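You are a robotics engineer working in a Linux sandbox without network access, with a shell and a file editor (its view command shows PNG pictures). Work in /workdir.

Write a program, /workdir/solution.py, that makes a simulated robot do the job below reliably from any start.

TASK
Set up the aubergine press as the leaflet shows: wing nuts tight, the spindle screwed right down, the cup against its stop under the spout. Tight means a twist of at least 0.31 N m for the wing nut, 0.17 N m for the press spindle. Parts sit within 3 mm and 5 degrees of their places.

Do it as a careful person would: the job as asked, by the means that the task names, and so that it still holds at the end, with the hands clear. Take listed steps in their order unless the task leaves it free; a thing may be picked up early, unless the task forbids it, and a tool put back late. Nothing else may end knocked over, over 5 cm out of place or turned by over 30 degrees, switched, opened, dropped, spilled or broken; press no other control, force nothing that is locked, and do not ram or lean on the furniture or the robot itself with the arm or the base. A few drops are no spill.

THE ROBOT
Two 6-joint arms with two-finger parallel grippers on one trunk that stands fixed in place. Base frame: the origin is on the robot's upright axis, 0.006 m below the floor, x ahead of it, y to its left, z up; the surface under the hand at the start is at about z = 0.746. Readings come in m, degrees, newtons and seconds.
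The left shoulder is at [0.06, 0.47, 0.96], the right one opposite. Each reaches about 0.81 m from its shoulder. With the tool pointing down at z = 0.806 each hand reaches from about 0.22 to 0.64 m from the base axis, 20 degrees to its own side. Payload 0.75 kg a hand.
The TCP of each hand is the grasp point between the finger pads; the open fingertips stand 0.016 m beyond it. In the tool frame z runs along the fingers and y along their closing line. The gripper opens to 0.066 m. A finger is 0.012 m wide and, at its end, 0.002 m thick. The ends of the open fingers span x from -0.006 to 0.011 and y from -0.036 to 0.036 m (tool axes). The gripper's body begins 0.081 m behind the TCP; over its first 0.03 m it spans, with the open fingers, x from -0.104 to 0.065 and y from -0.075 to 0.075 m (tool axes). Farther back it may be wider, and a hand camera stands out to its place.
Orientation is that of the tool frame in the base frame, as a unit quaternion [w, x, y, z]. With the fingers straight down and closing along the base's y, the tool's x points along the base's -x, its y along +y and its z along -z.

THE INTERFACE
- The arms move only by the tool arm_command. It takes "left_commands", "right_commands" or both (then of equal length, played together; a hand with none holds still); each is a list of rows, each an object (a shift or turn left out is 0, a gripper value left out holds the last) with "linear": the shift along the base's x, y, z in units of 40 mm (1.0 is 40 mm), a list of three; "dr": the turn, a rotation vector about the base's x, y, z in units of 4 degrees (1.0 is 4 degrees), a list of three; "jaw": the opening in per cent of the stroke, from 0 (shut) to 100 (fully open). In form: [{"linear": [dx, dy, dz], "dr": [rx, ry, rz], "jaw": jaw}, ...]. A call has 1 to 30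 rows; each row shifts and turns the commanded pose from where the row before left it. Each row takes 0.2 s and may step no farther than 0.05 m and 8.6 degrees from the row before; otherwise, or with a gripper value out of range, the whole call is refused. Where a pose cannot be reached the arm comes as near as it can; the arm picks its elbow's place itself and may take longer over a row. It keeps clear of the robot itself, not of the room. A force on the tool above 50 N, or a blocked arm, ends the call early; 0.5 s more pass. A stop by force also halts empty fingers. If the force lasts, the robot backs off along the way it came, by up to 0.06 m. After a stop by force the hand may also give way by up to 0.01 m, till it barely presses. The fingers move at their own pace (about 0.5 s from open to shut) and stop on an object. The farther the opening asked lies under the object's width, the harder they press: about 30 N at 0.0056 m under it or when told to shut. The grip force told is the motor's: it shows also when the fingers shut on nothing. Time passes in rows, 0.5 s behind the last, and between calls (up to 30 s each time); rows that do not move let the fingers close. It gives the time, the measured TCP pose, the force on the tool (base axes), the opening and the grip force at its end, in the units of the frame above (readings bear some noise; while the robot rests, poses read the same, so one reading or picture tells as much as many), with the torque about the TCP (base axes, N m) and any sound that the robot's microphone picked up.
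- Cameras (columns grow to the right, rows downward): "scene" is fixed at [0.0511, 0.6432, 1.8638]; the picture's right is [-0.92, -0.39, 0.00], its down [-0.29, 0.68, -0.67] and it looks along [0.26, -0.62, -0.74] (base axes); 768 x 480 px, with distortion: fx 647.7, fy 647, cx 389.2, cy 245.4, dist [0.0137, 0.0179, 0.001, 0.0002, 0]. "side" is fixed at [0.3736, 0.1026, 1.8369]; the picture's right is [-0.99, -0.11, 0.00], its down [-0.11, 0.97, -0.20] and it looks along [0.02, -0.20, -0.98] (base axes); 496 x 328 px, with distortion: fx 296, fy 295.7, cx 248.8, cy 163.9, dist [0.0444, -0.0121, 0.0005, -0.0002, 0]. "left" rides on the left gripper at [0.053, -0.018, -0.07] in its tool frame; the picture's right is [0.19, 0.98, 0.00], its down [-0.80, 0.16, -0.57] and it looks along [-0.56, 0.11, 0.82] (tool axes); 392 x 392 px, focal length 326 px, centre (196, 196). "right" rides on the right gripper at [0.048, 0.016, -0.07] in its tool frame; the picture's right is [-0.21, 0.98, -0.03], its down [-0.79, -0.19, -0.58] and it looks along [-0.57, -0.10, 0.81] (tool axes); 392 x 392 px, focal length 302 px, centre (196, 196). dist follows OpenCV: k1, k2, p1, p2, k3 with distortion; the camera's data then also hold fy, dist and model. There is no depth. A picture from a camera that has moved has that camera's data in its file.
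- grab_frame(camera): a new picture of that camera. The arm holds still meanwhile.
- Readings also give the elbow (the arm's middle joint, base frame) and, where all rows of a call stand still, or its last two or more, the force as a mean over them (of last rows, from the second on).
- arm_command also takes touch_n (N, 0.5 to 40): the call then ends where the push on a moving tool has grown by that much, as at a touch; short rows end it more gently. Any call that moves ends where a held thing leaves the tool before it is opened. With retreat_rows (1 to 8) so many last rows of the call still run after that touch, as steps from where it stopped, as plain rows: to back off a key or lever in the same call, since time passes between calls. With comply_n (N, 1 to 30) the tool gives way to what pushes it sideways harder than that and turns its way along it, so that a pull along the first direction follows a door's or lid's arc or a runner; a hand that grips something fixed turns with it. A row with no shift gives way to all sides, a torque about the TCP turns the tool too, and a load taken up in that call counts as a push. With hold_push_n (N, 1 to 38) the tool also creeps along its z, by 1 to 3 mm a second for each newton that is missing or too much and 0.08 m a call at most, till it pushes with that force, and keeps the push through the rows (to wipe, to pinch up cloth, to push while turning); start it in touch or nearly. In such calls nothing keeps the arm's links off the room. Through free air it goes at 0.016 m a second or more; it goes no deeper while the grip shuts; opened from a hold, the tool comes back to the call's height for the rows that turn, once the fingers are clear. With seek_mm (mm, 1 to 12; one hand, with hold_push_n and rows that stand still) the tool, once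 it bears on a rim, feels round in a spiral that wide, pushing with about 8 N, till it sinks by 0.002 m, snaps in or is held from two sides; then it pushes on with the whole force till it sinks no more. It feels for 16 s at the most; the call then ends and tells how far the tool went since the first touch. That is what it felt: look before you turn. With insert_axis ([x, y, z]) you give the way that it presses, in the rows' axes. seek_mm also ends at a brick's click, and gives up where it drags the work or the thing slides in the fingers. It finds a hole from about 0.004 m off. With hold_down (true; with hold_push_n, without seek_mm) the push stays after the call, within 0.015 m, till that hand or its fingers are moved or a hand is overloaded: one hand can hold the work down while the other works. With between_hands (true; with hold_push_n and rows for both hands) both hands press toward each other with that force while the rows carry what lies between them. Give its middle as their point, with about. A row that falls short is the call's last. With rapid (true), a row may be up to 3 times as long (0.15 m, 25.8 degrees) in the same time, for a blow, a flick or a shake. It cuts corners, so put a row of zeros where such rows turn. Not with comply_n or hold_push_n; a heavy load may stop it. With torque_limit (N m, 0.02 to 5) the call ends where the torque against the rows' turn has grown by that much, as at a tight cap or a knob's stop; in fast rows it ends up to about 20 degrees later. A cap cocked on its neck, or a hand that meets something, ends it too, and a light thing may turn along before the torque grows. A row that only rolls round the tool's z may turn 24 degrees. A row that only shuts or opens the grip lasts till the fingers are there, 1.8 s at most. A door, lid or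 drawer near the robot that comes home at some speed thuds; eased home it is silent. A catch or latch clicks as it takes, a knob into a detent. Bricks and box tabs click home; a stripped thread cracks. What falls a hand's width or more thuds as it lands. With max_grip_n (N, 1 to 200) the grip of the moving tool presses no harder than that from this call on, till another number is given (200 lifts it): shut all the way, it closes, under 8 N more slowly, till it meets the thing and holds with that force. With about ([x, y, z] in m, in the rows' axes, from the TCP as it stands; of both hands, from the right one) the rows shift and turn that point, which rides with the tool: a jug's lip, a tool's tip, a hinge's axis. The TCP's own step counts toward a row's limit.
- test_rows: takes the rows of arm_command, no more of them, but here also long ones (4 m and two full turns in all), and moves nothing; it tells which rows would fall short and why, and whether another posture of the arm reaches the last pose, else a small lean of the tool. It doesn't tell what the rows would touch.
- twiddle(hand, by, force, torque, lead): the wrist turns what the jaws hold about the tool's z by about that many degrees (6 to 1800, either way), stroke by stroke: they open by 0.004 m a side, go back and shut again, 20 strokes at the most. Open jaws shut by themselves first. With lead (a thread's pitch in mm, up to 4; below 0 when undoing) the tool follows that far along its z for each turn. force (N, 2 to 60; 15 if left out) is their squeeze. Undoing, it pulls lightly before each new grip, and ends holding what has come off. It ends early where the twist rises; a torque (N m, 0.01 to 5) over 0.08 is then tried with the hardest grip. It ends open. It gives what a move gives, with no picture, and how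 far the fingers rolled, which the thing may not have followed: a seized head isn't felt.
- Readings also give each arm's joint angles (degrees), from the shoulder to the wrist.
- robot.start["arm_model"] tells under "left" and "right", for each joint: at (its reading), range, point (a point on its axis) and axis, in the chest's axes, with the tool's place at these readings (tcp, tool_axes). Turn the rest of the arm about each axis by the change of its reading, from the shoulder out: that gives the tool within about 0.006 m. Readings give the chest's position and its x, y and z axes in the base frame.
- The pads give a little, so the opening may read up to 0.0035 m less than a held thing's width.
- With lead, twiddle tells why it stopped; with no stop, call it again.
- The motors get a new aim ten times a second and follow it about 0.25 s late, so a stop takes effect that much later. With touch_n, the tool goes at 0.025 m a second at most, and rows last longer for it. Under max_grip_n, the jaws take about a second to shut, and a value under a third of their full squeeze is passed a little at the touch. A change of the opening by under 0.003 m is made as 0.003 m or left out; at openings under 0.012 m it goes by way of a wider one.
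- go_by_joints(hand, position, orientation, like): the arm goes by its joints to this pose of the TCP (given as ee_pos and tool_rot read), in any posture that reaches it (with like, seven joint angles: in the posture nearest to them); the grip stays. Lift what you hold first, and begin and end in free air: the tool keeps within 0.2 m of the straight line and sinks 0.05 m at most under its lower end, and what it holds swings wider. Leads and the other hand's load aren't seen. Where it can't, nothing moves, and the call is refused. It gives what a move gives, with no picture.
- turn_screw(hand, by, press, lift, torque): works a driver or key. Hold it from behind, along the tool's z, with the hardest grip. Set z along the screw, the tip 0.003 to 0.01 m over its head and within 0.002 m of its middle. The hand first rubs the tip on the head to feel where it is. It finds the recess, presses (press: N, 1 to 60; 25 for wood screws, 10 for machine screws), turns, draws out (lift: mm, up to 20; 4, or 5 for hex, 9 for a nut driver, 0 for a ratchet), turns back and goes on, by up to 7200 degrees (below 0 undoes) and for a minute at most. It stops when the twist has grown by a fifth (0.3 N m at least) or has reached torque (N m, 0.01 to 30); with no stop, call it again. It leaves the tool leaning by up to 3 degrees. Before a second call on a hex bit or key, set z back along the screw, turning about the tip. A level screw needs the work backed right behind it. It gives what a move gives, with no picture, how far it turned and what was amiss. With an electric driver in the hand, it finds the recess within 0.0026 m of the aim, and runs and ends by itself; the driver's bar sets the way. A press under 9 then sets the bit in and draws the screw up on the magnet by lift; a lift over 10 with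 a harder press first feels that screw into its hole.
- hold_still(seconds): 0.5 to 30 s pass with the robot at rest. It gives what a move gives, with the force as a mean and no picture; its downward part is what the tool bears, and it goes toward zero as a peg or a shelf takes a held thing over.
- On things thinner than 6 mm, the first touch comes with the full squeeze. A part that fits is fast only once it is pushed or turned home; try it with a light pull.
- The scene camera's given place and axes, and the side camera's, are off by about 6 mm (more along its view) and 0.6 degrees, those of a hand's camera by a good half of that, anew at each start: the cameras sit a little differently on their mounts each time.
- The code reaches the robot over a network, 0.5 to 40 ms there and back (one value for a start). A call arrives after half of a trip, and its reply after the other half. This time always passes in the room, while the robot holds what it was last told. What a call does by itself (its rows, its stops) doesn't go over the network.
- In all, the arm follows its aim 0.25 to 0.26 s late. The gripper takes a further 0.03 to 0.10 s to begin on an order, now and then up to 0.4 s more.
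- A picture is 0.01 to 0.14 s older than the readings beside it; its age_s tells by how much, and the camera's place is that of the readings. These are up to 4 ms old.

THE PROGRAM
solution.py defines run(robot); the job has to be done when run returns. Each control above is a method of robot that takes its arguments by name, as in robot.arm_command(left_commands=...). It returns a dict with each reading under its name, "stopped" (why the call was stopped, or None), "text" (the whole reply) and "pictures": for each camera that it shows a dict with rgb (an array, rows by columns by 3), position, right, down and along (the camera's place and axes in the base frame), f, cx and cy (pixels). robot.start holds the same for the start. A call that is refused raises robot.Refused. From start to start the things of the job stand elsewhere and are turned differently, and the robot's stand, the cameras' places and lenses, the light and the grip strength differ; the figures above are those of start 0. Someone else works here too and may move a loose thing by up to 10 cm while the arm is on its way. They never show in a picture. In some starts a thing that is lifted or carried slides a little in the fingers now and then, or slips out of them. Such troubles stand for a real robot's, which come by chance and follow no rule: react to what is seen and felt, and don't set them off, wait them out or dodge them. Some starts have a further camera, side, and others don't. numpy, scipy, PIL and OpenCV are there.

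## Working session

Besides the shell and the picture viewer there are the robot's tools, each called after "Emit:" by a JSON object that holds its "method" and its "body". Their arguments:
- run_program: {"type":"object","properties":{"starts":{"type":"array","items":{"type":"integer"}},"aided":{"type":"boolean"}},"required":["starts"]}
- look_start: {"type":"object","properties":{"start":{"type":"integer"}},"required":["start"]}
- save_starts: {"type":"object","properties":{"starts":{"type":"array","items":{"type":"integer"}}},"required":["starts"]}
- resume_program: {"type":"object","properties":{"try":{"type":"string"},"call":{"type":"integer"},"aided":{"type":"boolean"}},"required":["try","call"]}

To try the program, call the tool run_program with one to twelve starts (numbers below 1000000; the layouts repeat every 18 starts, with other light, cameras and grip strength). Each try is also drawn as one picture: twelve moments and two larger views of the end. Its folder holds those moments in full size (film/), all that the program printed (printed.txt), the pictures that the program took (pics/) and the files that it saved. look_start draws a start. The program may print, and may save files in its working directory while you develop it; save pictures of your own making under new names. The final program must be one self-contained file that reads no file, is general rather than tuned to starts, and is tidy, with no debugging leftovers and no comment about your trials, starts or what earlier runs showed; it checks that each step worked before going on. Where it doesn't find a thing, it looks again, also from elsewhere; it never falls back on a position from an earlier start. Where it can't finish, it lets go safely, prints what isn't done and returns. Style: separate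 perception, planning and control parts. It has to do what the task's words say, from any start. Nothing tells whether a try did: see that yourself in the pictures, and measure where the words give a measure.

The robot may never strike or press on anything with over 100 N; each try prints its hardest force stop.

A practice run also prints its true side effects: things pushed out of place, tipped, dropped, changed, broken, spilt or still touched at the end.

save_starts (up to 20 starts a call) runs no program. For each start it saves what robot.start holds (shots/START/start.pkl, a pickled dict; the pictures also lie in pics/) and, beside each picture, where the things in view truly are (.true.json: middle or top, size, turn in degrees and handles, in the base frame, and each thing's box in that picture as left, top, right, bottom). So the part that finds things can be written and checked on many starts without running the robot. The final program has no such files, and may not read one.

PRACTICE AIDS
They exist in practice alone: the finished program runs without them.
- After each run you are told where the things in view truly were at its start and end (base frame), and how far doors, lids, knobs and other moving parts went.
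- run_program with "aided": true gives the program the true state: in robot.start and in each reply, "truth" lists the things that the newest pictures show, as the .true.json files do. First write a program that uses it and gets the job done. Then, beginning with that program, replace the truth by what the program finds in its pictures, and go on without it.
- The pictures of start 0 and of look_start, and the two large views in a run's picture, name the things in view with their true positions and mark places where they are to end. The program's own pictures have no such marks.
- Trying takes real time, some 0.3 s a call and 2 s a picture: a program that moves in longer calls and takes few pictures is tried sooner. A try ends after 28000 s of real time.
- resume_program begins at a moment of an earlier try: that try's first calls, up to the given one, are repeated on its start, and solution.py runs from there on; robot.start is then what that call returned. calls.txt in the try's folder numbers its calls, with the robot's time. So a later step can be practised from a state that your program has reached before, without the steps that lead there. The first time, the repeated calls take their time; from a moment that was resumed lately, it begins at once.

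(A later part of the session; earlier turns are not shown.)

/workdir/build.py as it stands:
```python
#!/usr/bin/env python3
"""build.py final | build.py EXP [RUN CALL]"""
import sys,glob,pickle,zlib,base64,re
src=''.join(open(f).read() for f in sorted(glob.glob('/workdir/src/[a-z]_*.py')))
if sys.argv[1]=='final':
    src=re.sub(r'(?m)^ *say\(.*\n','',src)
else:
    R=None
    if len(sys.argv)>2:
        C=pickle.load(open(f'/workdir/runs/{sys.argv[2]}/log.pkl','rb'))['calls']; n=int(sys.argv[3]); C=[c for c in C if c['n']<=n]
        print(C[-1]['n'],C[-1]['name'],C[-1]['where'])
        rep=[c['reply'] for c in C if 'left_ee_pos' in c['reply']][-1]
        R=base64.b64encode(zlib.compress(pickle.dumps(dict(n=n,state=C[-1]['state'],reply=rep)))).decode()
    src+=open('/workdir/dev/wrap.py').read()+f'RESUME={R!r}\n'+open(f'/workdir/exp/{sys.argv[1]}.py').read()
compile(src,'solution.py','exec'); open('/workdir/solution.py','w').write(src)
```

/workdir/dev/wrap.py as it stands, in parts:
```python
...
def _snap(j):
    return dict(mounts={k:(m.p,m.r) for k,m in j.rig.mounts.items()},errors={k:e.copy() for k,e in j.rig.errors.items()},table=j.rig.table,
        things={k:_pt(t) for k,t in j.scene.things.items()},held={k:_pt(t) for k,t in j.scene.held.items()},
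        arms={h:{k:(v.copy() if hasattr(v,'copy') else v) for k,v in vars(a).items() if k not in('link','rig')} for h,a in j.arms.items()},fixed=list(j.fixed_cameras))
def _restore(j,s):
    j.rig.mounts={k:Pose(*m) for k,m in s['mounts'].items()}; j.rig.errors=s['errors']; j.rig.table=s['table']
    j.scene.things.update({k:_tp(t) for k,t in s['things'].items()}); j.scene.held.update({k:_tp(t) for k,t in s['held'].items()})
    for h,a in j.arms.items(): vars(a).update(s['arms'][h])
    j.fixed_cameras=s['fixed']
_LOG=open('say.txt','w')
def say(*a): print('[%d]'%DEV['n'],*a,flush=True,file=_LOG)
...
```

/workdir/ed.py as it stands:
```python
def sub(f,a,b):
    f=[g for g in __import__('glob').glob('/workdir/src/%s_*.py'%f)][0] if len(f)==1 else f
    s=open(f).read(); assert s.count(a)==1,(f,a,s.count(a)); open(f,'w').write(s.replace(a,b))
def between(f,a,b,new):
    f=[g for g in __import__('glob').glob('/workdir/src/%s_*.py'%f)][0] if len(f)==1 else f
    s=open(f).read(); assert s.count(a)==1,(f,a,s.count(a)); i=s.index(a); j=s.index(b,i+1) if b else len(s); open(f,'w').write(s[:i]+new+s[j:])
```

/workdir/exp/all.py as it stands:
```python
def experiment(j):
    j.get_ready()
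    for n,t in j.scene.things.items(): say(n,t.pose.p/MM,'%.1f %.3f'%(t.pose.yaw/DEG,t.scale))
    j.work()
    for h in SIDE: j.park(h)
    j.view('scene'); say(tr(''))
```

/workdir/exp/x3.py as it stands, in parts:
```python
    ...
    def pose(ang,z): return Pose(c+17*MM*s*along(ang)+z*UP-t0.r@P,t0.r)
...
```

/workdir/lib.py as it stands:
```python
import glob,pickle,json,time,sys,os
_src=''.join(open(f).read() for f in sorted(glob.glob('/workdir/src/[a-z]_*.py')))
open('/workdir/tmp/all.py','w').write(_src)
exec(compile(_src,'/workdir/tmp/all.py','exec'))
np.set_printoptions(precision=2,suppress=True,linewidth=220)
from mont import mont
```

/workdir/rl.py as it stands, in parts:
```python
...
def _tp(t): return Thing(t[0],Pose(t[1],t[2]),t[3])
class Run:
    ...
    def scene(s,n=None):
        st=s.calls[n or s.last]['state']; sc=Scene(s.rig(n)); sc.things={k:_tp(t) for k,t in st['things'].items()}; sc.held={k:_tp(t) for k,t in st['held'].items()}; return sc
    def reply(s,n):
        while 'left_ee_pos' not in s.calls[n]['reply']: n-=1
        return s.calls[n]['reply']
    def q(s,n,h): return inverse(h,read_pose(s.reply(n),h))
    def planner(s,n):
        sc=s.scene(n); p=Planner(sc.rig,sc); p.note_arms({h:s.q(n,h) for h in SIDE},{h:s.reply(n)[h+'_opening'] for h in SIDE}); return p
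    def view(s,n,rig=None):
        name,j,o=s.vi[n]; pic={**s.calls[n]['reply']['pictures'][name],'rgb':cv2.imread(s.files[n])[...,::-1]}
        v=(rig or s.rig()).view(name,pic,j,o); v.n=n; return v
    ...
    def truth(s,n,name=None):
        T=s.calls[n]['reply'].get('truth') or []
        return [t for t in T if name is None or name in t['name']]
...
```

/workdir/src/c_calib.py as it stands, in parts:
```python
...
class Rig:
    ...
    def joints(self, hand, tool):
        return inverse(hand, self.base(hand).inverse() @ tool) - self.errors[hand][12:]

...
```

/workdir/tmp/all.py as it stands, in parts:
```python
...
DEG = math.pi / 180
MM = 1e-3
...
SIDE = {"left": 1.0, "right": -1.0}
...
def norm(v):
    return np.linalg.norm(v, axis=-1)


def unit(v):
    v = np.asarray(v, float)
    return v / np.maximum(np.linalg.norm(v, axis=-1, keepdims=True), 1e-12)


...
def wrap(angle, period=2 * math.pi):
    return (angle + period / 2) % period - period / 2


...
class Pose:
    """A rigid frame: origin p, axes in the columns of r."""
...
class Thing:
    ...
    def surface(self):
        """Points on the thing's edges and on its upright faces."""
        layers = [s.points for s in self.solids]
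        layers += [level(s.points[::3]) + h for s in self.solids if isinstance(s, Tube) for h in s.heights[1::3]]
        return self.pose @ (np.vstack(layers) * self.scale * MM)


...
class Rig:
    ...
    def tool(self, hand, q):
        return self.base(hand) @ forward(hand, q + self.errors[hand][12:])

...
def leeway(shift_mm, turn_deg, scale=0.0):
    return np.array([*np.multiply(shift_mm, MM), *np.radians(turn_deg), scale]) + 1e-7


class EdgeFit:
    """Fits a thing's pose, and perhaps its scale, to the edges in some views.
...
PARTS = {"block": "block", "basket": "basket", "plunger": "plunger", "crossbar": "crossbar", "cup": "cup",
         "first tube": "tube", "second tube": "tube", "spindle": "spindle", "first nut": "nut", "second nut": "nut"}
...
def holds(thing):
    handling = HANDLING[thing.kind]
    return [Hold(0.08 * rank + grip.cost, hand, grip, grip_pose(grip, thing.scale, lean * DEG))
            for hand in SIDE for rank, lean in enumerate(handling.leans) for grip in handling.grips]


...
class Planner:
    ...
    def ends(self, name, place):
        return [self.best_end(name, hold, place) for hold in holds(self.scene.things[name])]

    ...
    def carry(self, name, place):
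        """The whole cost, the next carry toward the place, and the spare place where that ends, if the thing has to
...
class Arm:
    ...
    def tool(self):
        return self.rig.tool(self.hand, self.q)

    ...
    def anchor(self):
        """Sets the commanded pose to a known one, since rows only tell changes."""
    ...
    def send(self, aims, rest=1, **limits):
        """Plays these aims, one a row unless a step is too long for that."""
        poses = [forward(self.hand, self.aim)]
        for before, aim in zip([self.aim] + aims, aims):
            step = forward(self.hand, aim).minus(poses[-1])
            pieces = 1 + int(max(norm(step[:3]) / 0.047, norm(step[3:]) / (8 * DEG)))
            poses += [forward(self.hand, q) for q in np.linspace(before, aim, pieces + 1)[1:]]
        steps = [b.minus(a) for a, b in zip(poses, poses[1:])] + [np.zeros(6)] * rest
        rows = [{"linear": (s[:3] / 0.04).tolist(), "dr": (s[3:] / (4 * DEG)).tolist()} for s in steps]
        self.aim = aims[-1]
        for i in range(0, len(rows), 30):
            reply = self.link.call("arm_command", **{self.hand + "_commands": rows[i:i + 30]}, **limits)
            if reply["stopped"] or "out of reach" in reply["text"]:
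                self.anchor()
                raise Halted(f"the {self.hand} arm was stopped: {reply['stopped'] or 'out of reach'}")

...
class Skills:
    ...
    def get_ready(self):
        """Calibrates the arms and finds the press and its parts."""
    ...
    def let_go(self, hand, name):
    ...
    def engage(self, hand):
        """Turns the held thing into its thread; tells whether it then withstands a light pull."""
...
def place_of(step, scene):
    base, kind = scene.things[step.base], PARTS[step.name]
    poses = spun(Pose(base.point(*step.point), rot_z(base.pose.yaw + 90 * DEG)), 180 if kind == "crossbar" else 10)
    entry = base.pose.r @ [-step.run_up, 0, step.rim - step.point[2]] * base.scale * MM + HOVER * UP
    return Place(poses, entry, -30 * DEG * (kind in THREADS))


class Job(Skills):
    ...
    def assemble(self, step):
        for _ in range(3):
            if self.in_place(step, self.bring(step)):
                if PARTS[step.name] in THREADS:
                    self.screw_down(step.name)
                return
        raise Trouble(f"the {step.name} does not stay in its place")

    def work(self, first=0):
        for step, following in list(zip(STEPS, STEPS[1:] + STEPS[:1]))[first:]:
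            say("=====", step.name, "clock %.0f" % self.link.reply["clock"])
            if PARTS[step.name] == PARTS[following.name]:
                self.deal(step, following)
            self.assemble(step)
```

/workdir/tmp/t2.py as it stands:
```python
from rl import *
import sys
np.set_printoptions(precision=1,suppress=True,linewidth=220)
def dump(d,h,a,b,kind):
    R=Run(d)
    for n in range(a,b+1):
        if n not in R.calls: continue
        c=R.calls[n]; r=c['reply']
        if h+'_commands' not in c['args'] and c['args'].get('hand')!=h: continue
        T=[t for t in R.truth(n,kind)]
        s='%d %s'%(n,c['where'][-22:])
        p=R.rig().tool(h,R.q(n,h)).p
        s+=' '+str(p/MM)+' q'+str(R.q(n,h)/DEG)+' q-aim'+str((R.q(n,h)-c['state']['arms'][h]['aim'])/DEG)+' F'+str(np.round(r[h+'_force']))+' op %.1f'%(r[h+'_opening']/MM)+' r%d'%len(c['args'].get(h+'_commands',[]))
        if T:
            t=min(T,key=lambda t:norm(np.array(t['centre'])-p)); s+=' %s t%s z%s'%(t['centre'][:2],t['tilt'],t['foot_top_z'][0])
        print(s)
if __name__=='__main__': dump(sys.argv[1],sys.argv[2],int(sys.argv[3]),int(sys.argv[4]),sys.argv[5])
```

View /workdir/tmp/a.png

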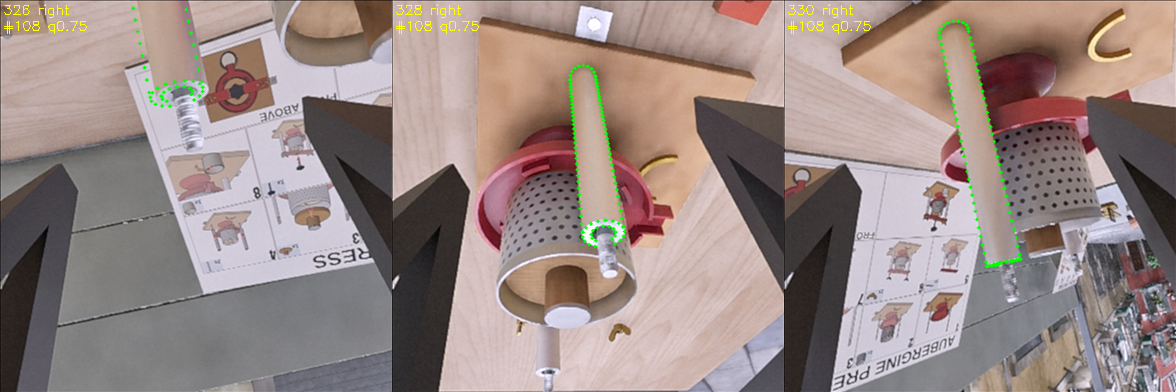

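```bash
cd /workdir && cat > tmp/t.py <<'E'
from rl import *
from rl import _tp
np.set_printoptions(precision=1,suppress=True,linewidth=220)
allv=[]
for d in (0,2,3,5,7,10,13,15):
    R=Run('013_start%d'%d); out=[]
    for i,f in enumerate(R.fits):
        if f['n']<62 or not 2<=len(f['views'])<=3 or f['quality']<0.55: continue
        rig=R.rig(f['n']); th=_tp(f['thing'])
        for n in f['views']:
            v=R.view(n,rig)
            if f['hand']==v.name: continue
            g=EdgeFit(rig,th,[v],leeway((1.5,1.5,1.5),(0,0,0)),[_tp(o) for o in f['others']],f['hand'])
            if g.count<30 or g.quality<0.55: continue
            fr=g.frames[0]; c=fr.r@g.change[:3]; ray=unit((fr@th.surface().mean(0))-v.pose.p); c=c-ray*(c@ray)
            out.append(norm(c)/MM)
            if norm(c)>1.6*MM: print('  ',d,i,th.kind,n,v.name,R.calls[n]['where'][-35:-13],c/MM,'q%.2f'%g.quality,v.joints[v.name]/DEG)
    print(d,len(out),np.percentile(out,[50,80,95,100]))
E
python3 tmp/t.py; sed -n '/^class Rig/,/def bodies/p' src/c_calib.py
```

```text
   0 72 basket 77 left ng>insert>measure>look [-0.6 -0.2  1.9] q0.62 [ 37.3  49.2  62.5  61.   43.2 -83. ]
0 59 [0.3 0.5 1.  2. ]
   2 69 basket 65 left emble>bring>take>reach [-0.1 -2.1 -1.2] q0.66 [ 47.5  18.  108.  -42.5  43.8  81.7]
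2 67 [0.4 0.7 1.1 2.4]
   3 72 basket 79 left ng>insert>measure>look [1.3 0.9 0.5] q0.68 [  36.6   26.2  114.7  113.7   25.7 -137.1]
   3 92 press 225 left ng>insert>measure>look [-0.8  1.  -1.1] q0.62 [ 46.1  33.6  74.8  40.9  27.  -56. ]
3 55 [0.3 0.5 0.8 1.7]
5 62 [0.4 0.6 0.9 1.1]
   7 108 tube 326 right work>assemble>in_place [0.6 1.8 0.3] q0.64 [ 41.4  19.8  96.1 -40.9  43.2  77. ]
   7 109 tube 326 right work>assemble>in_place [0.6 1.8 0.3] q0.64 [ 41.4  19.8  96.1 -40.9  43.2  77. ]
7 53 [0.4 0.7 1.2 1.9]
   10 72 basket 78 right ng>insert>measure>look [-0.3  0.2  1.8] q0.66 [  29.7   21.2  124.8  127.    30.2 -148.7]
10 51 [0.3 0.5 1.2 1.8]
13 65 [0.3 0.6 1.2 1.4]
15 64 [0.3 0.5 0.8 1.3]
class Rig:
    """Where arms and cameras truly are, given their readings.

    Errors of a camera: shift, turn, focal length. A hand adds its base's shift and tilt and
    its six joint offsets.
    """

    FIXED_SPREAD = np.array([6 * MM, 6 * MM, 12 * MM] + [0.6 * DEG] * 3 + [0.004])
    HAND_SPREAD = np.array([5 * MM] * 3 + [0.3 * DEG] * 3 + [0.004] + [6 * MM, 6 * MM, 3 * MM] + [0.4 * DEG] * 2
                           + [a * DEG for a in (1.5, 0.6, 0.6, 5, 3, 3)])

    def __init__(self, start):
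        self.mounts, self.errors = {}, {}
        self.table = None
        for name, picture in start["pictures"].items():
            self.add_camera(name, picture, start)

    def add_camera(self, name, picture, reply):
        given = given_camera(picture)
        self.mounts[name] = read_pose(reply, name).inverse() @ given if name in SIDE else given
        self.errors[name] = np.zeros(len(self.spread(name)))

    def spread(self, name):
        return self.HAND_SPREAD if name in SIDE else self.FIXED_SPREAD

    def base(self, hand):
        e = self.errors[hand]
        return Pose().turned([e[10], e[11], 0.0], shoulder(hand)).shifted(e[7:10])

    def tool(self, hand, q):
        return self.base(hand) @ forward(hand, q + self.errors[hand][12:])

    def limbs(self, hand, q):
        """Shoulder, elbow and wrist, and the tool's pose."""
        elbow, wrist, tool = skeleton(hand, q + self.errors[hand][12:])
        base = self.base(hand)
        return base @ np.array([shoulder(hand), elbow, wrist]), base @ tool

    def bodies(self, hand, q, opening):
```

```bash
cd /workdir && cat > tmp/moved.py <<'E'
from rl import *
import sys
np.set_printoptions(precision=0,suppress=True,linewidth=220)
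for d in sorted(glob.glob('runs/%s_*'%sys.argv[1])):
    R=Run(os.path.basename(d)); last={}
    for n in sorted(R.calls):
        c=R.calls[n]; T=R.truth(n); now={}
        for t in T: now.setdefault(t['name'],[]).append(np.array(t['centre']))
        for k,ps in now.items():
            if k in last and not R.calls[n]['state']['held']:
                for p in ps:
                    dd=min(norm(p-o) for o in last[k])
                    if dd>0.008 and len(ps)<=len(last[k]): print(d[-8:],n,k,'moved %.0f'%(dd/MM),c['where'][-45:],'dist',np.array([norm(R.rig().tool(h,R.q(n,h)).p-p)/MM for h in SIDE]))
            if len(ps)>=len(last.get(k,[])): last[k]=ps
E
python3 tmp/moved.py 013; grep -h "fit#.* \(left\|right\) \[.*,.*,.*\] q" runs/013*/say.txt | awk '{$1="";$2="";print}' | sed 's/\[[0-9, ]*\]//' | python3 -c "
import sys,re
for l in sys.stdin:
    v=[float(x) for x in re.findall(r'-?\d+\.\d*',l.split(' d ')[1])]
    if max(map(abs,v[:3]))>3 or max(map(abs,v[3:]))>3: print(l.strip())"
```

```text
3_start3 142 wooden plunger moved 9 experiment>work>assemble>bring>let_go>jaws dist [ 29. 591.]
3_start7 61 press basket moved 92 >assemble>bring>take>reach>move>travel>follow dist [113. 892.]
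3_start9 61 press basket moved 63 >assemble>bring>take>reach>move>travel>follow dist [156. 754.]
plunger right  q0.76 n258 d [3.43 0.11 3.59] [ 0.38 0.38 -0.36]
tube right  q0.79 n167 d [ 1.36 0.25 -2.38] [ 0.52 -5.75 -0.36]
basket left  q0.72 n206 d [ 2.05 -1.17 -0.66] [-1.76 3.61 -2.86]
basket left  q0.77 n183 d [ 0.41 -0.59 1.9 ] [ 2.32 -4.25 0.21]
crossbar right  q0.88 n444 d [0.96 0.3 0.08] [ 1.28 -3.3 -0.23]
```

```bash
cd /workdir && python3 tmp/t2.py 013_start3 left 120 146 plunger
```

```text
121 ert>move>travel>follow [536.9 -63.8 988.9] q[49.4 47.3 45.4 -6.2 35.2  1.9] q-aim[ 0.1 -7.1  6.1  0.3  3.3 -0.3] F[-16.  20.  -3.] op 29.3 r30 [0.541, -0.065] t1 z0.943
122 ert>move>travel>follow [550.5 -79.  939.4] q[49.4 55.8 38.7 -6.7 33.3  2.5] q-aim[ 0.1  1.4 -0.6 -0.1  1.4  0.3] F[-15.  19.   0.] op 29.3 r7 [0.555, -0.08] t1 z0.894
129 rt>slide>travel>follow [548.9 -79.2 931.4] q[49.4 55.2 41.7 -6.1 30.2  1.9] q-aim[ 0.1  3.8 -0.6  0.5  1.1 -0.5] F[ 22. -26.  -3.] op 29.3 r8 [0.553, -0.081] t0 z0.886
130 ng>insert>settle>nudge [550.3 -78.2 932. ] q[49.4 55.2 41.8 -7.3 30.   3.3] q-aim[ 0.   3.4  0.4 -0.3  0.1  0.5] F[ 19. -22.  -3.] op 29.3 r2 [0.555, -0.08] t0 z0.887
131 ng>insert>settle>nudge [550.3 -78.3 932. ] q[49.4 55.2 41.8 -7.4 30.   3.3] q-aim[ 0.   3.5  0.3 -0.1  0.3  0.2] F[ 14. -17.  -6.] op 29.3 r2 [0.555, -0.08] t0 z0.887
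132 ng>insert>settle>nudge [550.3 -78.4 932.5] q[49.4 55.3 41.5 -7.2 30.4  3.3] q-aim[0.  3.7 0.  0.  0.6 0.1] F[-3.  2. -9.] op 29.3 r2 [0.555, -0.08] t0 z0.887
133 ng>insert>settle>nudge [550.2 -78.4 933.5] q[49.4 55.3 41.1 -7.3 30.8  3.3] q-aim[ 0.   3.7 -0.1 -0.1  0.8  0.2] F[-2.  1. -9.] op 29.3 r2 [0.555, -0.08] t0 z0.888
134 ing>insert>lower>nudge [551.2 -80.1 925.7] q[49.5 56.5 40.1 -7.5 30.8  3.5] q-aim[ 0.1  1.6 -0.8 -0.3  1.   0.5] F[-16.  20.  -0.] op 29.3 r2 [0.555, -0.082] t0 z0.88
135 ing>insert>lower>nudge [551.4 -80.5 917.8] q[49.5 57.7 38.8 -7.6 31.9  3.1] q-aim[ 0.1  1.7 -1.2 -0.2  1.2  0.1] F[-18.  22.  -2.] op 29.3 r2 [0.555, -0.082] t1 z0.871
136 rt>slide>travel>follow [549.4 -78.9 904.8] q[49.3 56.4 44.9 -6.8 25.3  2.5] q-aim[ 0.1  3.9 -0.4  0.2  0.7 -0.3] F[ 20. -26.  -6.] op 29.3 r11 [0.554, -0.081] t1 z0.859
137 ing>insert>lower>nudge [551.5 -80.5 903.6] q[49.3 57.2 43.9 -7.  25.2  2.8] q-aim[-0.   1.1 -0.9  0.4  0.9 -0.4] F[-16.  20.   4.] op 29.3 r2 [0.556, -0.082] t1 z0.858
138 ing>insert>lower>nudge [551.9 -81.2 903.3] q[49.3 57.9 42.2 -7.  26.9  2.8] q-aim[ 0.1  1.3 -1.6 -0.1  1.1  0.2] F[-17.  21.   2.] op 29.3 r2 [0.556, -0.083] t0 z0.858
139 ing>insert>lower>nudge [552.5 -81.8 903.3] q[49.3 58.3 41.1 -6.6 27.8  2.2] q-aim[-0.   0.7 -0.9  0.4  0.2 -0.2] F[-18.  22.   5.] op 29.3 r2 [0.557, -0.083] t0 z0.858
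140 ing>insert>lower>nudge [552.8 -82.2 903.8] q[49.4 58.9 39.5 -6.7 29.4  2.3] q-aim[ 0.1  0.4 -1.5 -0.2  0.8  0.3] F[-16.  19.   6.] op 29.3 r2 [0.557, -0.084] t1 z0.858
141 ble>bring>let_go>relax [553.8 -83.3 909. ] q[49.3 59.  38.4 -6.6 30.1  2.2] q-aim[ 0.   2.2 -1.   0.   1.2  0.1] F[-19.  22.  -3.] op 29.3 r2 [0.558, -0.085] t1 z0.863
142 mble>bring>let_go>jaws [554.2 -83.9 909.9] q[49.3 59.  38.5 -6.5 29.7  1.7] q-aim[-0.   2.2 -0.8  0.1  0.7 -0.5] F[-7. 10. -2.] op 37.3 r2 [0.554, -0.08] t0 z0.858
143 mble>bring>let_go>jaws [554.1 -84.  909.9] q[49.4 59.  38.4 -6.6 29.7  2. ] q-aim[ 0.   2.2 -0.9 -0.   0.8 -0.2] F[-8. 10. -1.] op 50.2 r2 [0.554, -0.08] t0 z0.858
144 aw>slide>travel>follow [554.  -84.6 942.9] q[49.4 57.8 34.6 -5.8 34.5  1.1] q-aim[-0.   3.4  0.1  0.2  0.6 -0.1] F[-1.  0. -7.] op 50.2 r8 [0.554, -0.08] t0 z0.858
145 aw>slide>travel>follow [532.6 -62.1 963.6] q[49.5 50.8 40.4 -5.7 42.8  1.3] q-aim[ 0.   4.  -1.8 -0.2  1.1  0.3] F[ 21. -23.  -0.] op 50.2 r11 [0.554, -0.08] t0 z0.858
146 assemble>in_place>jaws [531.4 -61.8 962. ] q[49.6 50.8 40.6 -5.5 43.   0.8] q-aim[ 0.1  4.  -1.6  0.   1.3 -0.1] F[ 20. -25.   1.] op 65.9 r2 [0.554, -0.08] t0 z0.858
```

```bash
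cd /workdir && python3 - <<'E'
from ed import *
sub('g','''                self.anchor()
                raise Halted''','''                self.aim = self.q if reply["stopped"] else self.aim
                self.anchor()
                raise Halted''')
sub('dev/wrap.py',"fixed=list(j.fixed_cameras))","fixed=list(j.fixed_cameras),loose=set(j.scene.loose),origins={h:(n,p.p,p.r) for h,(n,p) in j.origins.items()})")
sub('dev/wrap.py',"    j.fixed_cameras=s['fixed']\n","    j.fixed_cameras=s['fixed']; j.scene.loose=s.get('loose',set(PARTS)); j.origins={h:(o[0],Pose(*o[1:])) for h,o in s.get('origins',{}).items()}\n")
sub('build.py',"compile(src,'solution.py','exec');","import lint; lint.check(src,sys.argv[1]=='final'); compile(src,'solution.py','exec');")
open('lint.py','w').write('''import ast,builtins,symtable,re,numpy,cv2,math,itertools,scipy.ndimage,scipy.sparse
def check(src,final):
    tree=ast.parse(src); top=symtable.symtable(src,'s','exec'); G={s.get_name() for s in top.get_symbols() if s.is_assigned() or s.is_imported() or s.is_namespace()}|set(dir(builtins))
    def walk(t):
        for s in t.get_symbols():
            if s.is_global() and s.is_referenced() and s.get_name() not in G: print('UNDEFINED',s.get_name(),t.get_name())
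        for c in t.get_children(): walk(c)
    walk(top)
    D=set(); U=set(); defs=set()
    for n in ast.walk(tree):
        if isinstance(n,(ast.FunctionDef,ast.ClassDef)): D.add(n.name); defs.add(n.name)
        if isinstance(n,ast.Attribute): (D if isinstance(n.ctx,ast.Store) else U).add(n.attr)
        if isinstance(n,ast.ClassDef):
            for b in n.body:
                if isinstance(b,ast.Assign): D|={x.id for t in b.targets for x in ast.walk(t) if isinstance(x,ast.Name)}
    for m in re.finditer(r'namedtuple\\("\\w+", "([^"]*)"',src): D|=set(m.group(1).split())
    for o in (numpy,numpy.ndarray,numpy.linalg,cv2,math,itertools,dict,list,set,str,scipy.ndimage,scipy.sparse,numpy.random.Generator,numpy.random,numpy.ufunc): D|=set(dir(o))
    D|=set('as_rotvec from_matrix from_quat as_matrix as_quat equations neighbors simplices Refused start grab_frame x extract_stack b64decode decompress format_exc extract_tb __traceback__ time process_time loads'.split())
    if U-D: print('ATTR?',U-D)
    if final:
        N={n.id for n in ast.walk(tree) if isinstance(n,ast.Name) and isinstance(n.ctx,ast.Load)}|U
        print('unused',(defs|G-set(dir(builtins)))-N-{'__init__','__matmul__','run'}); print('long',[i+1 for i,l in enumerate(src.splitlines()) if len(l)>120])
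''')
open('exp/all.py','w').write('''def experiment(j):
    try:
        j.get_ready()
        for n,t in j.scene.things.items(): say(n,t.pose.p/MM,'%.1f %.3f'%(t.pose.yaw/DEG,t.scale))
        j.work(); print('DONE')
    finally:
        j.clear_hands()
        j.view('scene'); say('clock %.0f'%j.link.reply['clock'])
''')
open('exp/nut.py','w').write('''def experiment(j):
    global STEPS
    h=list(j.scene.held)[0]; step=STEPS[5]; things=j.scene.things
    j.origins[h]=('first nut',None)
    say(j.engage(h))
    j.let_go(h)
    j.assemble(step)
    STEPS=STEPS[6:]
    j.work(); j.clear_hands()
''')
E
python3 build.py final; python3 build.py all; python3 - <<'E'
from rl import *
for d,n in (('013_start10',None),('013_start2',302)):
    R=Run(d); n=n or R.last; p=R.planner(n); place=place_of(STEPS[4],p.scene)
    c,leg,spare=p.carry('crossbar',place); print(c,leg.cost,spare is not None)
    E=[(e[0]+h.cost/1.5,h.hand,h.grip.point,round(180-h.tool.tilt/DEG),round(e[1].tilt/DEG)) for h,e in zip(holds(p.scene.things['crossbar']),p.ends('crossbar',place)) if e]
    print(sorted(E)[:4])
E
```

```text
ATTR? {'pt', 'detectAndCompute', '_replace'}
unused set()
long [168, 893, 994, 1013]
ATTR? {'pt', 'detectAndCompute', '_replace'}
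3.1779369543750957 3.1779369543750957 False
[(np.float64(1.9148071356902907), 'right', (-28, 0, 9), 49, 8), (np.float64(2.077414232124951), 'right', (-14, 0, 9), 49, 8), (np.float64(2.2374729361414962), 'left', (-28, 0, 9), 49, 8), (np.float64(2.413251639844727), 'right', (-28, 0, 9), 44, 8)]
4.860017385978158 0.7109226060506773 True
[(np.float64(1.6206012434210644), 'left', (-28, 0, 9), 49, 4), (np.float64(1.9965824583623362), 'left', (-28, 0, 9), 44, 8), (np.float64(3.1314986322053397), 'left', (-14, 0, 9), 49, 8), (np.float64(3.1975941795735627), 'left', (-14, 0, 9), 44, 8)]
```

Emit:
{"method": "run_program", "body": {"starts": [0,4,5,6,8,9,10,11,12,16,17], "aided": true}}

```text
start 0: the program ran to its end; ended at 1793 s after 841 calls; force stops 0; side effects: none; picture: runs/014_start0/film.png
truly, at the start (base frame, m): press basket middle [0.42, 0.106, 0.787], turned -104.0 degrees; wooden plunger middle [0.544, 0.041, 0.769], turned -104.0 degrees; spacer tube middle [0.493, -0.374, 0.858], turned -11.0 degrees; spacer tube middle [0.516, -0.437, 0.858], turned 5.0 degrees; crossbar middle [0.285, -0.41, 0.756], turned -109.0 degrees; drip cup middle [0.663, 0.167, 0.767], turned -133.0 degrees; wing nut middle [0.497, 0.165, 0.758], turned -104.0 degrees; wing nut middle [0.646, 0.079, 0.758], turned -132.0 degrees; press spindle middle [0.585, -0.49, 0.8], turned -133.0 degrees
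truly, at the end (base frame, m): press basket middle [0.533, -0.168, 0.86], turned -155.0 degrees; wooden plunger middle [0.532, -0.168, 0.895], turned -135.0 degrees; spacer tube middle [0.55, -0.08, 0.841], turned 72.0 degrees; spacer tube middle [0.516, -0.258, 0.841], turned 11.0 degrees; crossbar middle [0.533, -0.169, 0.929], turned 79.0 degrees; drip cup middle [0.666, 0.17, 0.767], turned -133.0 degrees; wing nut middle [0.515, -0.259, 0.954], turned 102.0 degrees; wing nut middle [0.55, -0.08, 0.946], turned -104.0 degrees; press spindle middle [0.585, -0.49, 0.8], turned -133.0 degrees; peg block middle [0.542, -0.447, 0.774], turned -46.0 degrees
FAILED 841 Trouble('the second nut is not to be found') work>assemble>find

start 4: the program ran to its end; ended at 354 s after 185 calls; force stops 6, the hardest at 50 N; side effects: none; picture: runs/014_start4/film.png
truly, at the start (base frame, m): press basket middle [0.452, 0.128, 0.782], turned -129.0 degrees; wooden plunger middle [0.673, 0.119, 0.765], turned -112.0 degrees; spacer tube middle [0.623, -0.339, 0.852], turned 167.0 degrees; spacer tube middle [0.606, -0.385, 0.852], turned 152.0 degrees; crossbar middle [0.416, -0.405, 0.751], turned -81.0 degrees; drip cup middle [0.72, 0.218, 0.762], turned -99.0 degrees; wing nut middle [0.48, 0.241, 0.753], turned -101.0 degrees; wing nut middle [0.574, 0.221, 0.753], turned -95.0 degrees; press spindle middle [0.604, -0.487, 0.795], turned -155.0 degrees
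truly, at the end (base frame, m): press basket middle [0.436, 0.108, 0.782], turned -139.0 degrees; wooden plunger middle [0.673, 0.119, 0.765], turned -112.0 degrees; spacer tube middle [0.623, -0.339, 0.852], turned 167.0 degrees; spacer tube middle [0.606, -0.385, 0.852], turned 152.0 degrees; crossbar middle [0.416, -0.405, 0.751], turned -81.0 degrees; drip cup middle [0.72, 0.218, 0.762], turned -99.0 degrees; wing nut middle [0.48, 0.241, 0.753], turned -101.0 degrees; wing nut middle [0.574, 0.221, 0.753], turned -95.0 degrees; press spindle middle [0.604, -0.487, 0.795], turned -155.0 degrees
FAILED 185 Halted('the right arm was stopped: stopped in row 8 (right hand): the arm was blocked; the commanded pose is now the measured one') work>assemble>bring>take>lift>slide>travel>follow>send

start 5: the program did not end by itself; ended at 115 s after 59 calls; force stops 0; side effects: none; picture: runs/014_start5/film.png
truly, at the start (base frame, m): press basket middle [0.474, 0.186, 0.787], turned -65.0 degrees; wooden plunger middle [0.655, 0.185, 0.77], turned -62.0 degrees; spacer tube middle [0.572, -0.28, 0.858], turned -155.0 degrees; spacer tube middle [0.544, -0.331, 0.858], turned 28.0 degrees; crossbar middle [0.336, -0.294, 0.756], turned -81.0 degrees; drip cup middle [0.71, 0.32, 0.767], turned -113.0 degrees; wing nut middle [0.601, 0.371, 0.758], turned -87.0 degrees; wing nut middle [0.527, 0.32, 0.758], turned -106.0 degrees; press spindle middle [0.541, -0.409, 0.8], turned -80.0 degrees; peg block middle [0.561, -0.352, 0.774], turned -110.0 degrees
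truly, at the end (base frame, m): press basket middle [0.474, 0.186, 0.787], turned -65.0 degrees; wooden plunger middle [0.655, 0.185, 0.77], turned -62.0 degrees; spacer tube middle [0.572, -0.28, 0.858], turned -155.0 degrees; spacer tube middle [0.544, -0.331, 0.858], turned 28.0 degrees; crossbar middle [0.336, -0.294, 0.756], turned -81.0 degrees; drip cup middle [0.71, 0.32, 0.767], turned -113.0 degrees; wing nut middle [0.601, 0.371, 0.758], turned -87.0 degrees; wing nut middle [0.527, 0.32, 0.758], turned -106.0 degrees; press spindle middle [0.541, -0.409, 0.8], turned -80.0 degrees

start 6: the program ran to its end; ended at 3856 s after 1868 calls; force stops 2, the hardest at 50 N; side effects: none; picture: runs/014_start6/film.png
truly, at the start (base frame, m): press basket middle [0.398, 0.177, 0.777], turned -146.0 degrees; wooden plunger middle [0.671, 0.168, 0.76], turned -79.0 degrees; spacer tube middle [0.596, -0.232, 0.848], turned 1.0 degrees; spacer tube middle [0.639, -0.277, 0.848], turned -175.0 degrees; crossbar middle [0.428, -0.278, 0.746], turned -69.0 degrees; drip cup middle [0.582, 0.397, 0.757], turned -83.0 degrees; wing nut middle [0.556, 0.262, 0.748], turned -59.0 degrees; wing nut middle [0.456, 0.291, 0.748], turned -136.0 degrees; press spindle middle [0.641, -0.373, 0.79], turned 40.0 degrees; peg block middle [0.629, -0.313, 0.764], turned -78.0 degrees
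truly, at the end (base frame, m): press basket middle [0.558, -0.013, 0.851], turned 152.0 degrees; wooden plunger middle [0.557, -0.013, 0.886], turned -122.0 degrees; spacer tube middle [0.559, -0.105, 0.832], turned 4.0 degrees; spacer tube middle [0.558, 0.078, 0.832], turned -93.0 degrees; crossbar middle [0.558, -0.014, 0.92], turned -90.0 degrees; drip cup middle [0.452, -0.014, 0.774], turned -163.0 degrees; wing nut middle [0.558, -0.104, 0.937], turned -167.0 degrees; wing nut middle [0.557, 0.078, 0.937], turned 95.0 degrees; press spindle middle [0.558, -0.014, 0.957], turned -147.0 degrees
DONE

start 8: the program ran to its end; ended at 2796 s after 1358 calls; force stops 2, the hardest at 50 N; side effects: none; picture: runs/014_start8/film.png
truly, at the start (base frame, m): press basket middle [0.461, 0.164, 0.779], turned -69.0 degrees; wooden plunger middle [0.628, 0.173, 0.763], turned -83.0 degrees; spacer tube middle [0.559, -0.321, 0.845], turned -63.0 degrees; spacer tube middle [0.624, -0.355, 0.845], turned -111.0 degrees; crossbar middle [0.336, -0.257, 0.75], turned -110.0 degrees; drip cup middle [0.671, 0.266, 0.76], turned -71.0 degrees; wing nut middle [0.476, 0.356, 0.752], turned -48.0 degrees; wing nut middle [0.495, 0.259, 0.752], turned -108.0 degrees; press spindle middle [0.646, -0.431, 0.791], turned 159.0 degrees
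truly, at the end (base frame, m): press basket middle [0.548, -0.068, 0.847], turned -127.0 degrees; wooden plunger middle [0.548, -0.069, 0.88], turned -57.0 degrees; spacer tube middle [0.558, 0.017, 0.83], turned 99.0 degrees; spacer tube middle [0.542, -0.153, 0.83], turned -27.0 degrees; crossbar middle [0.55, -0.068, 0.912], turned -95.0 degrees; drip cup middle [0.671, 0.266, 0.76], turned -71.0 degrees; wing nut middle [0.541, -0.153, 0.928], turned 156.0 degrees; wing nut middle [0.557, 0.016, 0.93], turned 19.0 degrees; press spindle middle [0.646, -0.431, 0.791], turned 159.0 degrees
FAILED 1358 Trouble('the second nut is not to be found') work>assemble>in_place>find

start 9: the program ran to its end; ended at 3538 s after 1764 calls; force stops 0; side effects: none; picture: runs/014_start9/film.png
truly, at the start (base frame, m): press basket middle [0.527, 0.127, 0.785], turned -65.0 degrees; wooden plunger middle [0.66, 0.046, 0.769], turned -95.0 degrees; spacer tube middle [0.576, -0.331, 0.854], turned 102.0 degrees; spacer tube middle [0.571, -0.363, 0.854], turned -37.0 degrees; crossbar middle [0.374, -0.39, 0.755], turned -80.0 degrees; drip cup middle [0.703, 0.176, 0.766], turned -60.0 degrees; wing nut middle [0.452, 0.176, 0.757], turned -51.0 degrees; wing nut middle [0.427, 0.131, 0.757], turned -135.0 degrees; press spindle middle [0.526, -0.45, 0.798], turned 128.0 degrees
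truly, at the end (base frame, m): press basket middle [0.543, -0.124, 0.856], turned -117.0 degrees; wooden plunger middle [0.542, -0.126, 0.89], turned 174.0 degrees; spacer tube middle [0.526, -0.21, 0.838], turned 105.0 degrees; spacer tube middle [0.559, -0.038, 0.838], turned -122.0 degrees; crossbar middle [0.543, -0.124, 0.923], turned 79.0 degrees; drip cup middle [0.703, 0.176, 0.766], turned -60.0 degrees; wing nut middle [0.525, -0.211, 0.939], turned -22.0 degrees; wing nut middle [0.559, -0.038, 0.939], turned -2.0 degrees; press spindle middle [0.543, -0.124, 0.964], turned 15.0 degrees; peg block middle [0.556, -0.4, 0.773], turned -120.0 degrees
FAILED 1764 Trouble('the spindle binds before it is down') work>assemble>tighten

start 10: the program ran to its end; ended at 2732 s after 1239 calls; force stops 0; side effects: press nut was turned back after it was tightened; picture: runs/014_start10/film.png
truly, at the start (base frame, m): press basket middle [0.449, 0.197, 0.775], turned -118.0 degrees; wooden plunger middle [0.621, 0.241, 0.759], turned -88.0 degrees; spacer tube middle [0.552, -0.235, 0.841], turned 58.0 degrees; spacer tube middle [0.577, -0.254, 0.841], turned -81.0 degrees; crossbar middle [0.442, -0.301, 0.746], turned -97.0 degrees; drip cup middle [0.715, 0.271, 0.756], turned -59.0 degrees; wing nut middle [0.428, 0.324, 0.748], turned -102.0 degrees; wing nut middle [0.643, 0.345, 0.748], turned -124.0 degrees; press spindle middle [0.613, -0.331, 0.787], turned 9.0 degrees
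truly, at the end (base frame, m): press basket middle [0.576, -0.005, 0.843], turned -157.0 degrees; wooden plunger middle [0.575, -0.004, 0.876], turned -60.0 degrees; spacer tube middle [0.581, 0.08, 0.826], turned 144.0 degrees; spacer tube middle [0.575, -0.09, 0.826], turned -62.0 degrees; crossbar middle [0.578, -0.004, 0.908], turned -92.0 degrees; drip cup middle [0.715, 0.271, 0.756], turned -59.0 degrees; wing nut middle [0.575, -0.09, 0.924], turned 163.0 degrees; wing nut middle [0.581, 0.08, 0.924], turned 76.0 degrees; press spindle middle [0.613, -0.331, 0.787], turned 9.0 degrees
FAILED 1239 Trouble('the second nut is not to be found') work>assemble>in_place>find

start 11: the program ran to its end; ended at 2875 s after 1353 calls; force stops 0; side effects: none; picture: runs/014_start11/film.png
truly, at the start (base frame, m): press basket middle [0.39, 0.181, 0.786], turned -95.0 degrees; wooden plunger middle [0.649, 0.132, 0.769], turned -65.0 degrees; spacer tube middle [0.641, -0.331, 0.851], turned 114.0 degrees; spacer tube middle [0.631, -0.385, 0.851], turned 49.0 degrees; crossbar middle [0.466, -0.331, 0.757], turned -93.0 degrees; drip cup middle [0.612, 0.276, 0.767], turned -36.0 degrees; wing nut middle [0.424, 0.326, 0.759], turned -91.0 degrees; wing nut middle [0.531, 0.258, 0.759], turned -76.0 degrees; press spindle middle [0.629, -0.435, 0.797], turned -68.0 degrees; peg block middle [0.638, -0.379, 0.773], turned -99.0 degrees
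truly, at the end (base frame, m): press basket middle [0.564, -0.056, 0.853], turned -143.0 degrees; wooden plunger middle [0.563, -0.056, 0.886], turned -48.0 degrees; spacer tube middle [0.564, -0.141, 0.836], turned 134.0 degrees; spacer tube middle [0.564, 0.027, 0.836], turned 170.0 degrees; crossbar middle [0.564, -0.056, 0.917], turned -90.0 degrees; drip cup middle [0.612, 0.276, 0.767], turned -36.0 degrees; wing nut middle [0.564, -0.141, 0.933], turned -130.0 degrees; wing nut middle [0.564, 0.027, 0.933], turned -12.0 degrees; press spindle middle [0.564, -0.056, 0.958], turned -91.0 degrees
FAILED 1353 Trouble('the spindle binds before it is down') work>assemble>tighten

start 12: the program ran to its end; ended at 1472 s after 757 calls; force stops 3, the hardest at 50 N; side effects: none; picture: runs/014_start12/film.png
truly, at the start (base frame, m): press basket middle [0.491, 0.196, 0.778], turned -65.0 degrees; wooden plunger middle [0.702, 0.18, 0.762], turned -96.0 degrees; spacer tube middle [0.571, -0.245, 0.843], turned -167.0 degrees; spacer tube middle [0.576, -0.282, 0.843], turned 90.0 degrees; crossbar middle [0.382, -0.374, 0.749], turned -109.0 degrees; drip cup middle [0.576, 0.215, 0.76], turned -67.0 degrees; wing nut middle [0.497, 0.328, 0.752], turned -96.0 degrees; wing nut middle [0.636, 0.302, 0.752], turned -158.0 degrees; press spindle middle [0.615, -0.358, 0.79], turned 150.0 degrees; peg block middle [0.601, -0.305, 0.766], turned -75.0 degrees
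truly, at the end (base frame, m): press basket middle [0.563, -0.061, 0.845], turned -131.0 degrees; wooden plunger middle [0.562, -0.062, 0.877], turned -83.0 degrees; spacer tube middle [0.552, -0.142, 0.828], turned -155.0 degrees; spacer tube middle [0.575, 0.022, 0.828], turned 114.0 degrees; crossbar middle [0.563, -0.061, 0.908], turned 82.0 degrees; drip cup middle [0.576, 0.215, 0.76], turned -67.0 degrees; wing nut middle [0.636, 0.302, 0.752], turned -158.0 degrees; press spindle middle [0.615, -0.358, 0.79], turned 150.0 degrees
FAILED 757 Trouble('the first nut is not to be found') work>assemble>in_place>find

start 16: the program ran to its end; ended at 807 s after 407 calls; force stops 0; side effects: none; picture: runs/014_start16/film.png
truly, at the start (base frame, m): press basket middle [0.392, 0.101, 0.776], turned -83.0 degrees; wooden plunger middle [0.582, 0.154, 0.758], turned -115.0 degrees; spacer tube middle [0.604, -0.31, 0.847], turned -134.0 degrees; spacer tube middle [0.582, -0.368, 0.847], turned -78.0 degrees; crossbar middle [0.384, -0.299, 0.744], turned -87.0 degrees; drip cup middle [0.623, 0.323, 0.756], turned -94.0 degrees; wing nut middle [0.483, 0.312, 0.747], turned -44.0 degrees; wing nut middle [0.507, 0.186, 0.747], turned -103.0 degrees; press spindle middle [0.584, -0.443, 0.789], turned -26.0 degrees; peg block middle [0.6, -0.383, 0.763], turned -105.0 degrees
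truly, at the end (base frame, m): press basket middle [0.559, -0.074, 0.85], turned -106.0 degrees; wooden plunger middle [0.558, -0.074, 0.885], turned -98.0 degrees; spacer tube middle [0.565, 0.019, 0.831], turned -77.0 degrees; spacer tube middle [0.553, -0.165, 0.831], turned -73.0 degrees; crossbar middle [0.559, -0.072, 0.92], turned -94.0 degrees; drip cup middle [0.623, 0.323, 0.756], turned -94.0 degrees; wing nut middle [0.483, 0.312, 0.747], turned -44.0 degrees; wing nut middle [0.577, 0.022, 0.937], turned -92.0 degrees; press spindle middle [0.584, -0.443, 0.789], turned -26.0 degrees
FAILED 407 Halted('the left arm was stopped: out of reach') work>assemble>make_safe>put_back>lower>nudge>send

start 17: the program ran to its end; ended at 1690 s after 826 calls; force stops 2, the hardest at 50 N; side effects: none; picture: runs/014_start17/film.png
truly, at the start (base frame, m): press basket middle [0.449, 0.156, 0.775], turned -91.0 degrees; wooden plunger middle [0.654, 0.204, 0.758], turned -123.0 degrees; spacer tube middle [0.649, -0.26, 0.844], turned 33.0 degrees; spacer tube middle [0.618, -0.314, 0.844], turned -44.0 degrees; crossbar middle [0.406, -0.289, 0.745], turned -91.0 degrees; drip cup middle [0.673, 0.309, 0.756], turned -138.0 degrees; wing nut middle [0.461, 0.323, 0.747], turned -54.0 degrees; wing nut middle [0.568, 0.285, 0.747], turned -88.0 degrees; press spindle middle [0.563, -0.339, 0.788], turned -67.0 degrees; peg block middle [0.608, -0.3, 0.762], turned -138.0 degrees
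truly, at the end (base frame, m): press basket middle [0.567, -0.016, 0.846], turned -133.0 degrees; wooden plunger middle [0.566, -0.016, 0.881], turned -104.0 degrees; spacer tube middle [0.567, -0.105, 0.828], turned 47.0 degrees; spacer tube middle [0.57, 0.071, 0.828], turned 97.0 degrees; crossbar middle [0.569, -0.016, 0.914], turned -91.0 degrees; drip cup middle [0.673, 0.309, 0.756], turned -138.0 degrees; wing nut middle [0.461, 0.323, 0.747], turned -54.0 degrees; wing nut middle [0.569, 0.072, 0.93], turned -153.0 degrees; press spindle middle [0.563, -0.339, 0.788], turned -67.0 degrees
FAILED 826 Trouble('the first nut is not between the fingers') work>assemble>tighten>screw_down>swing_back
```

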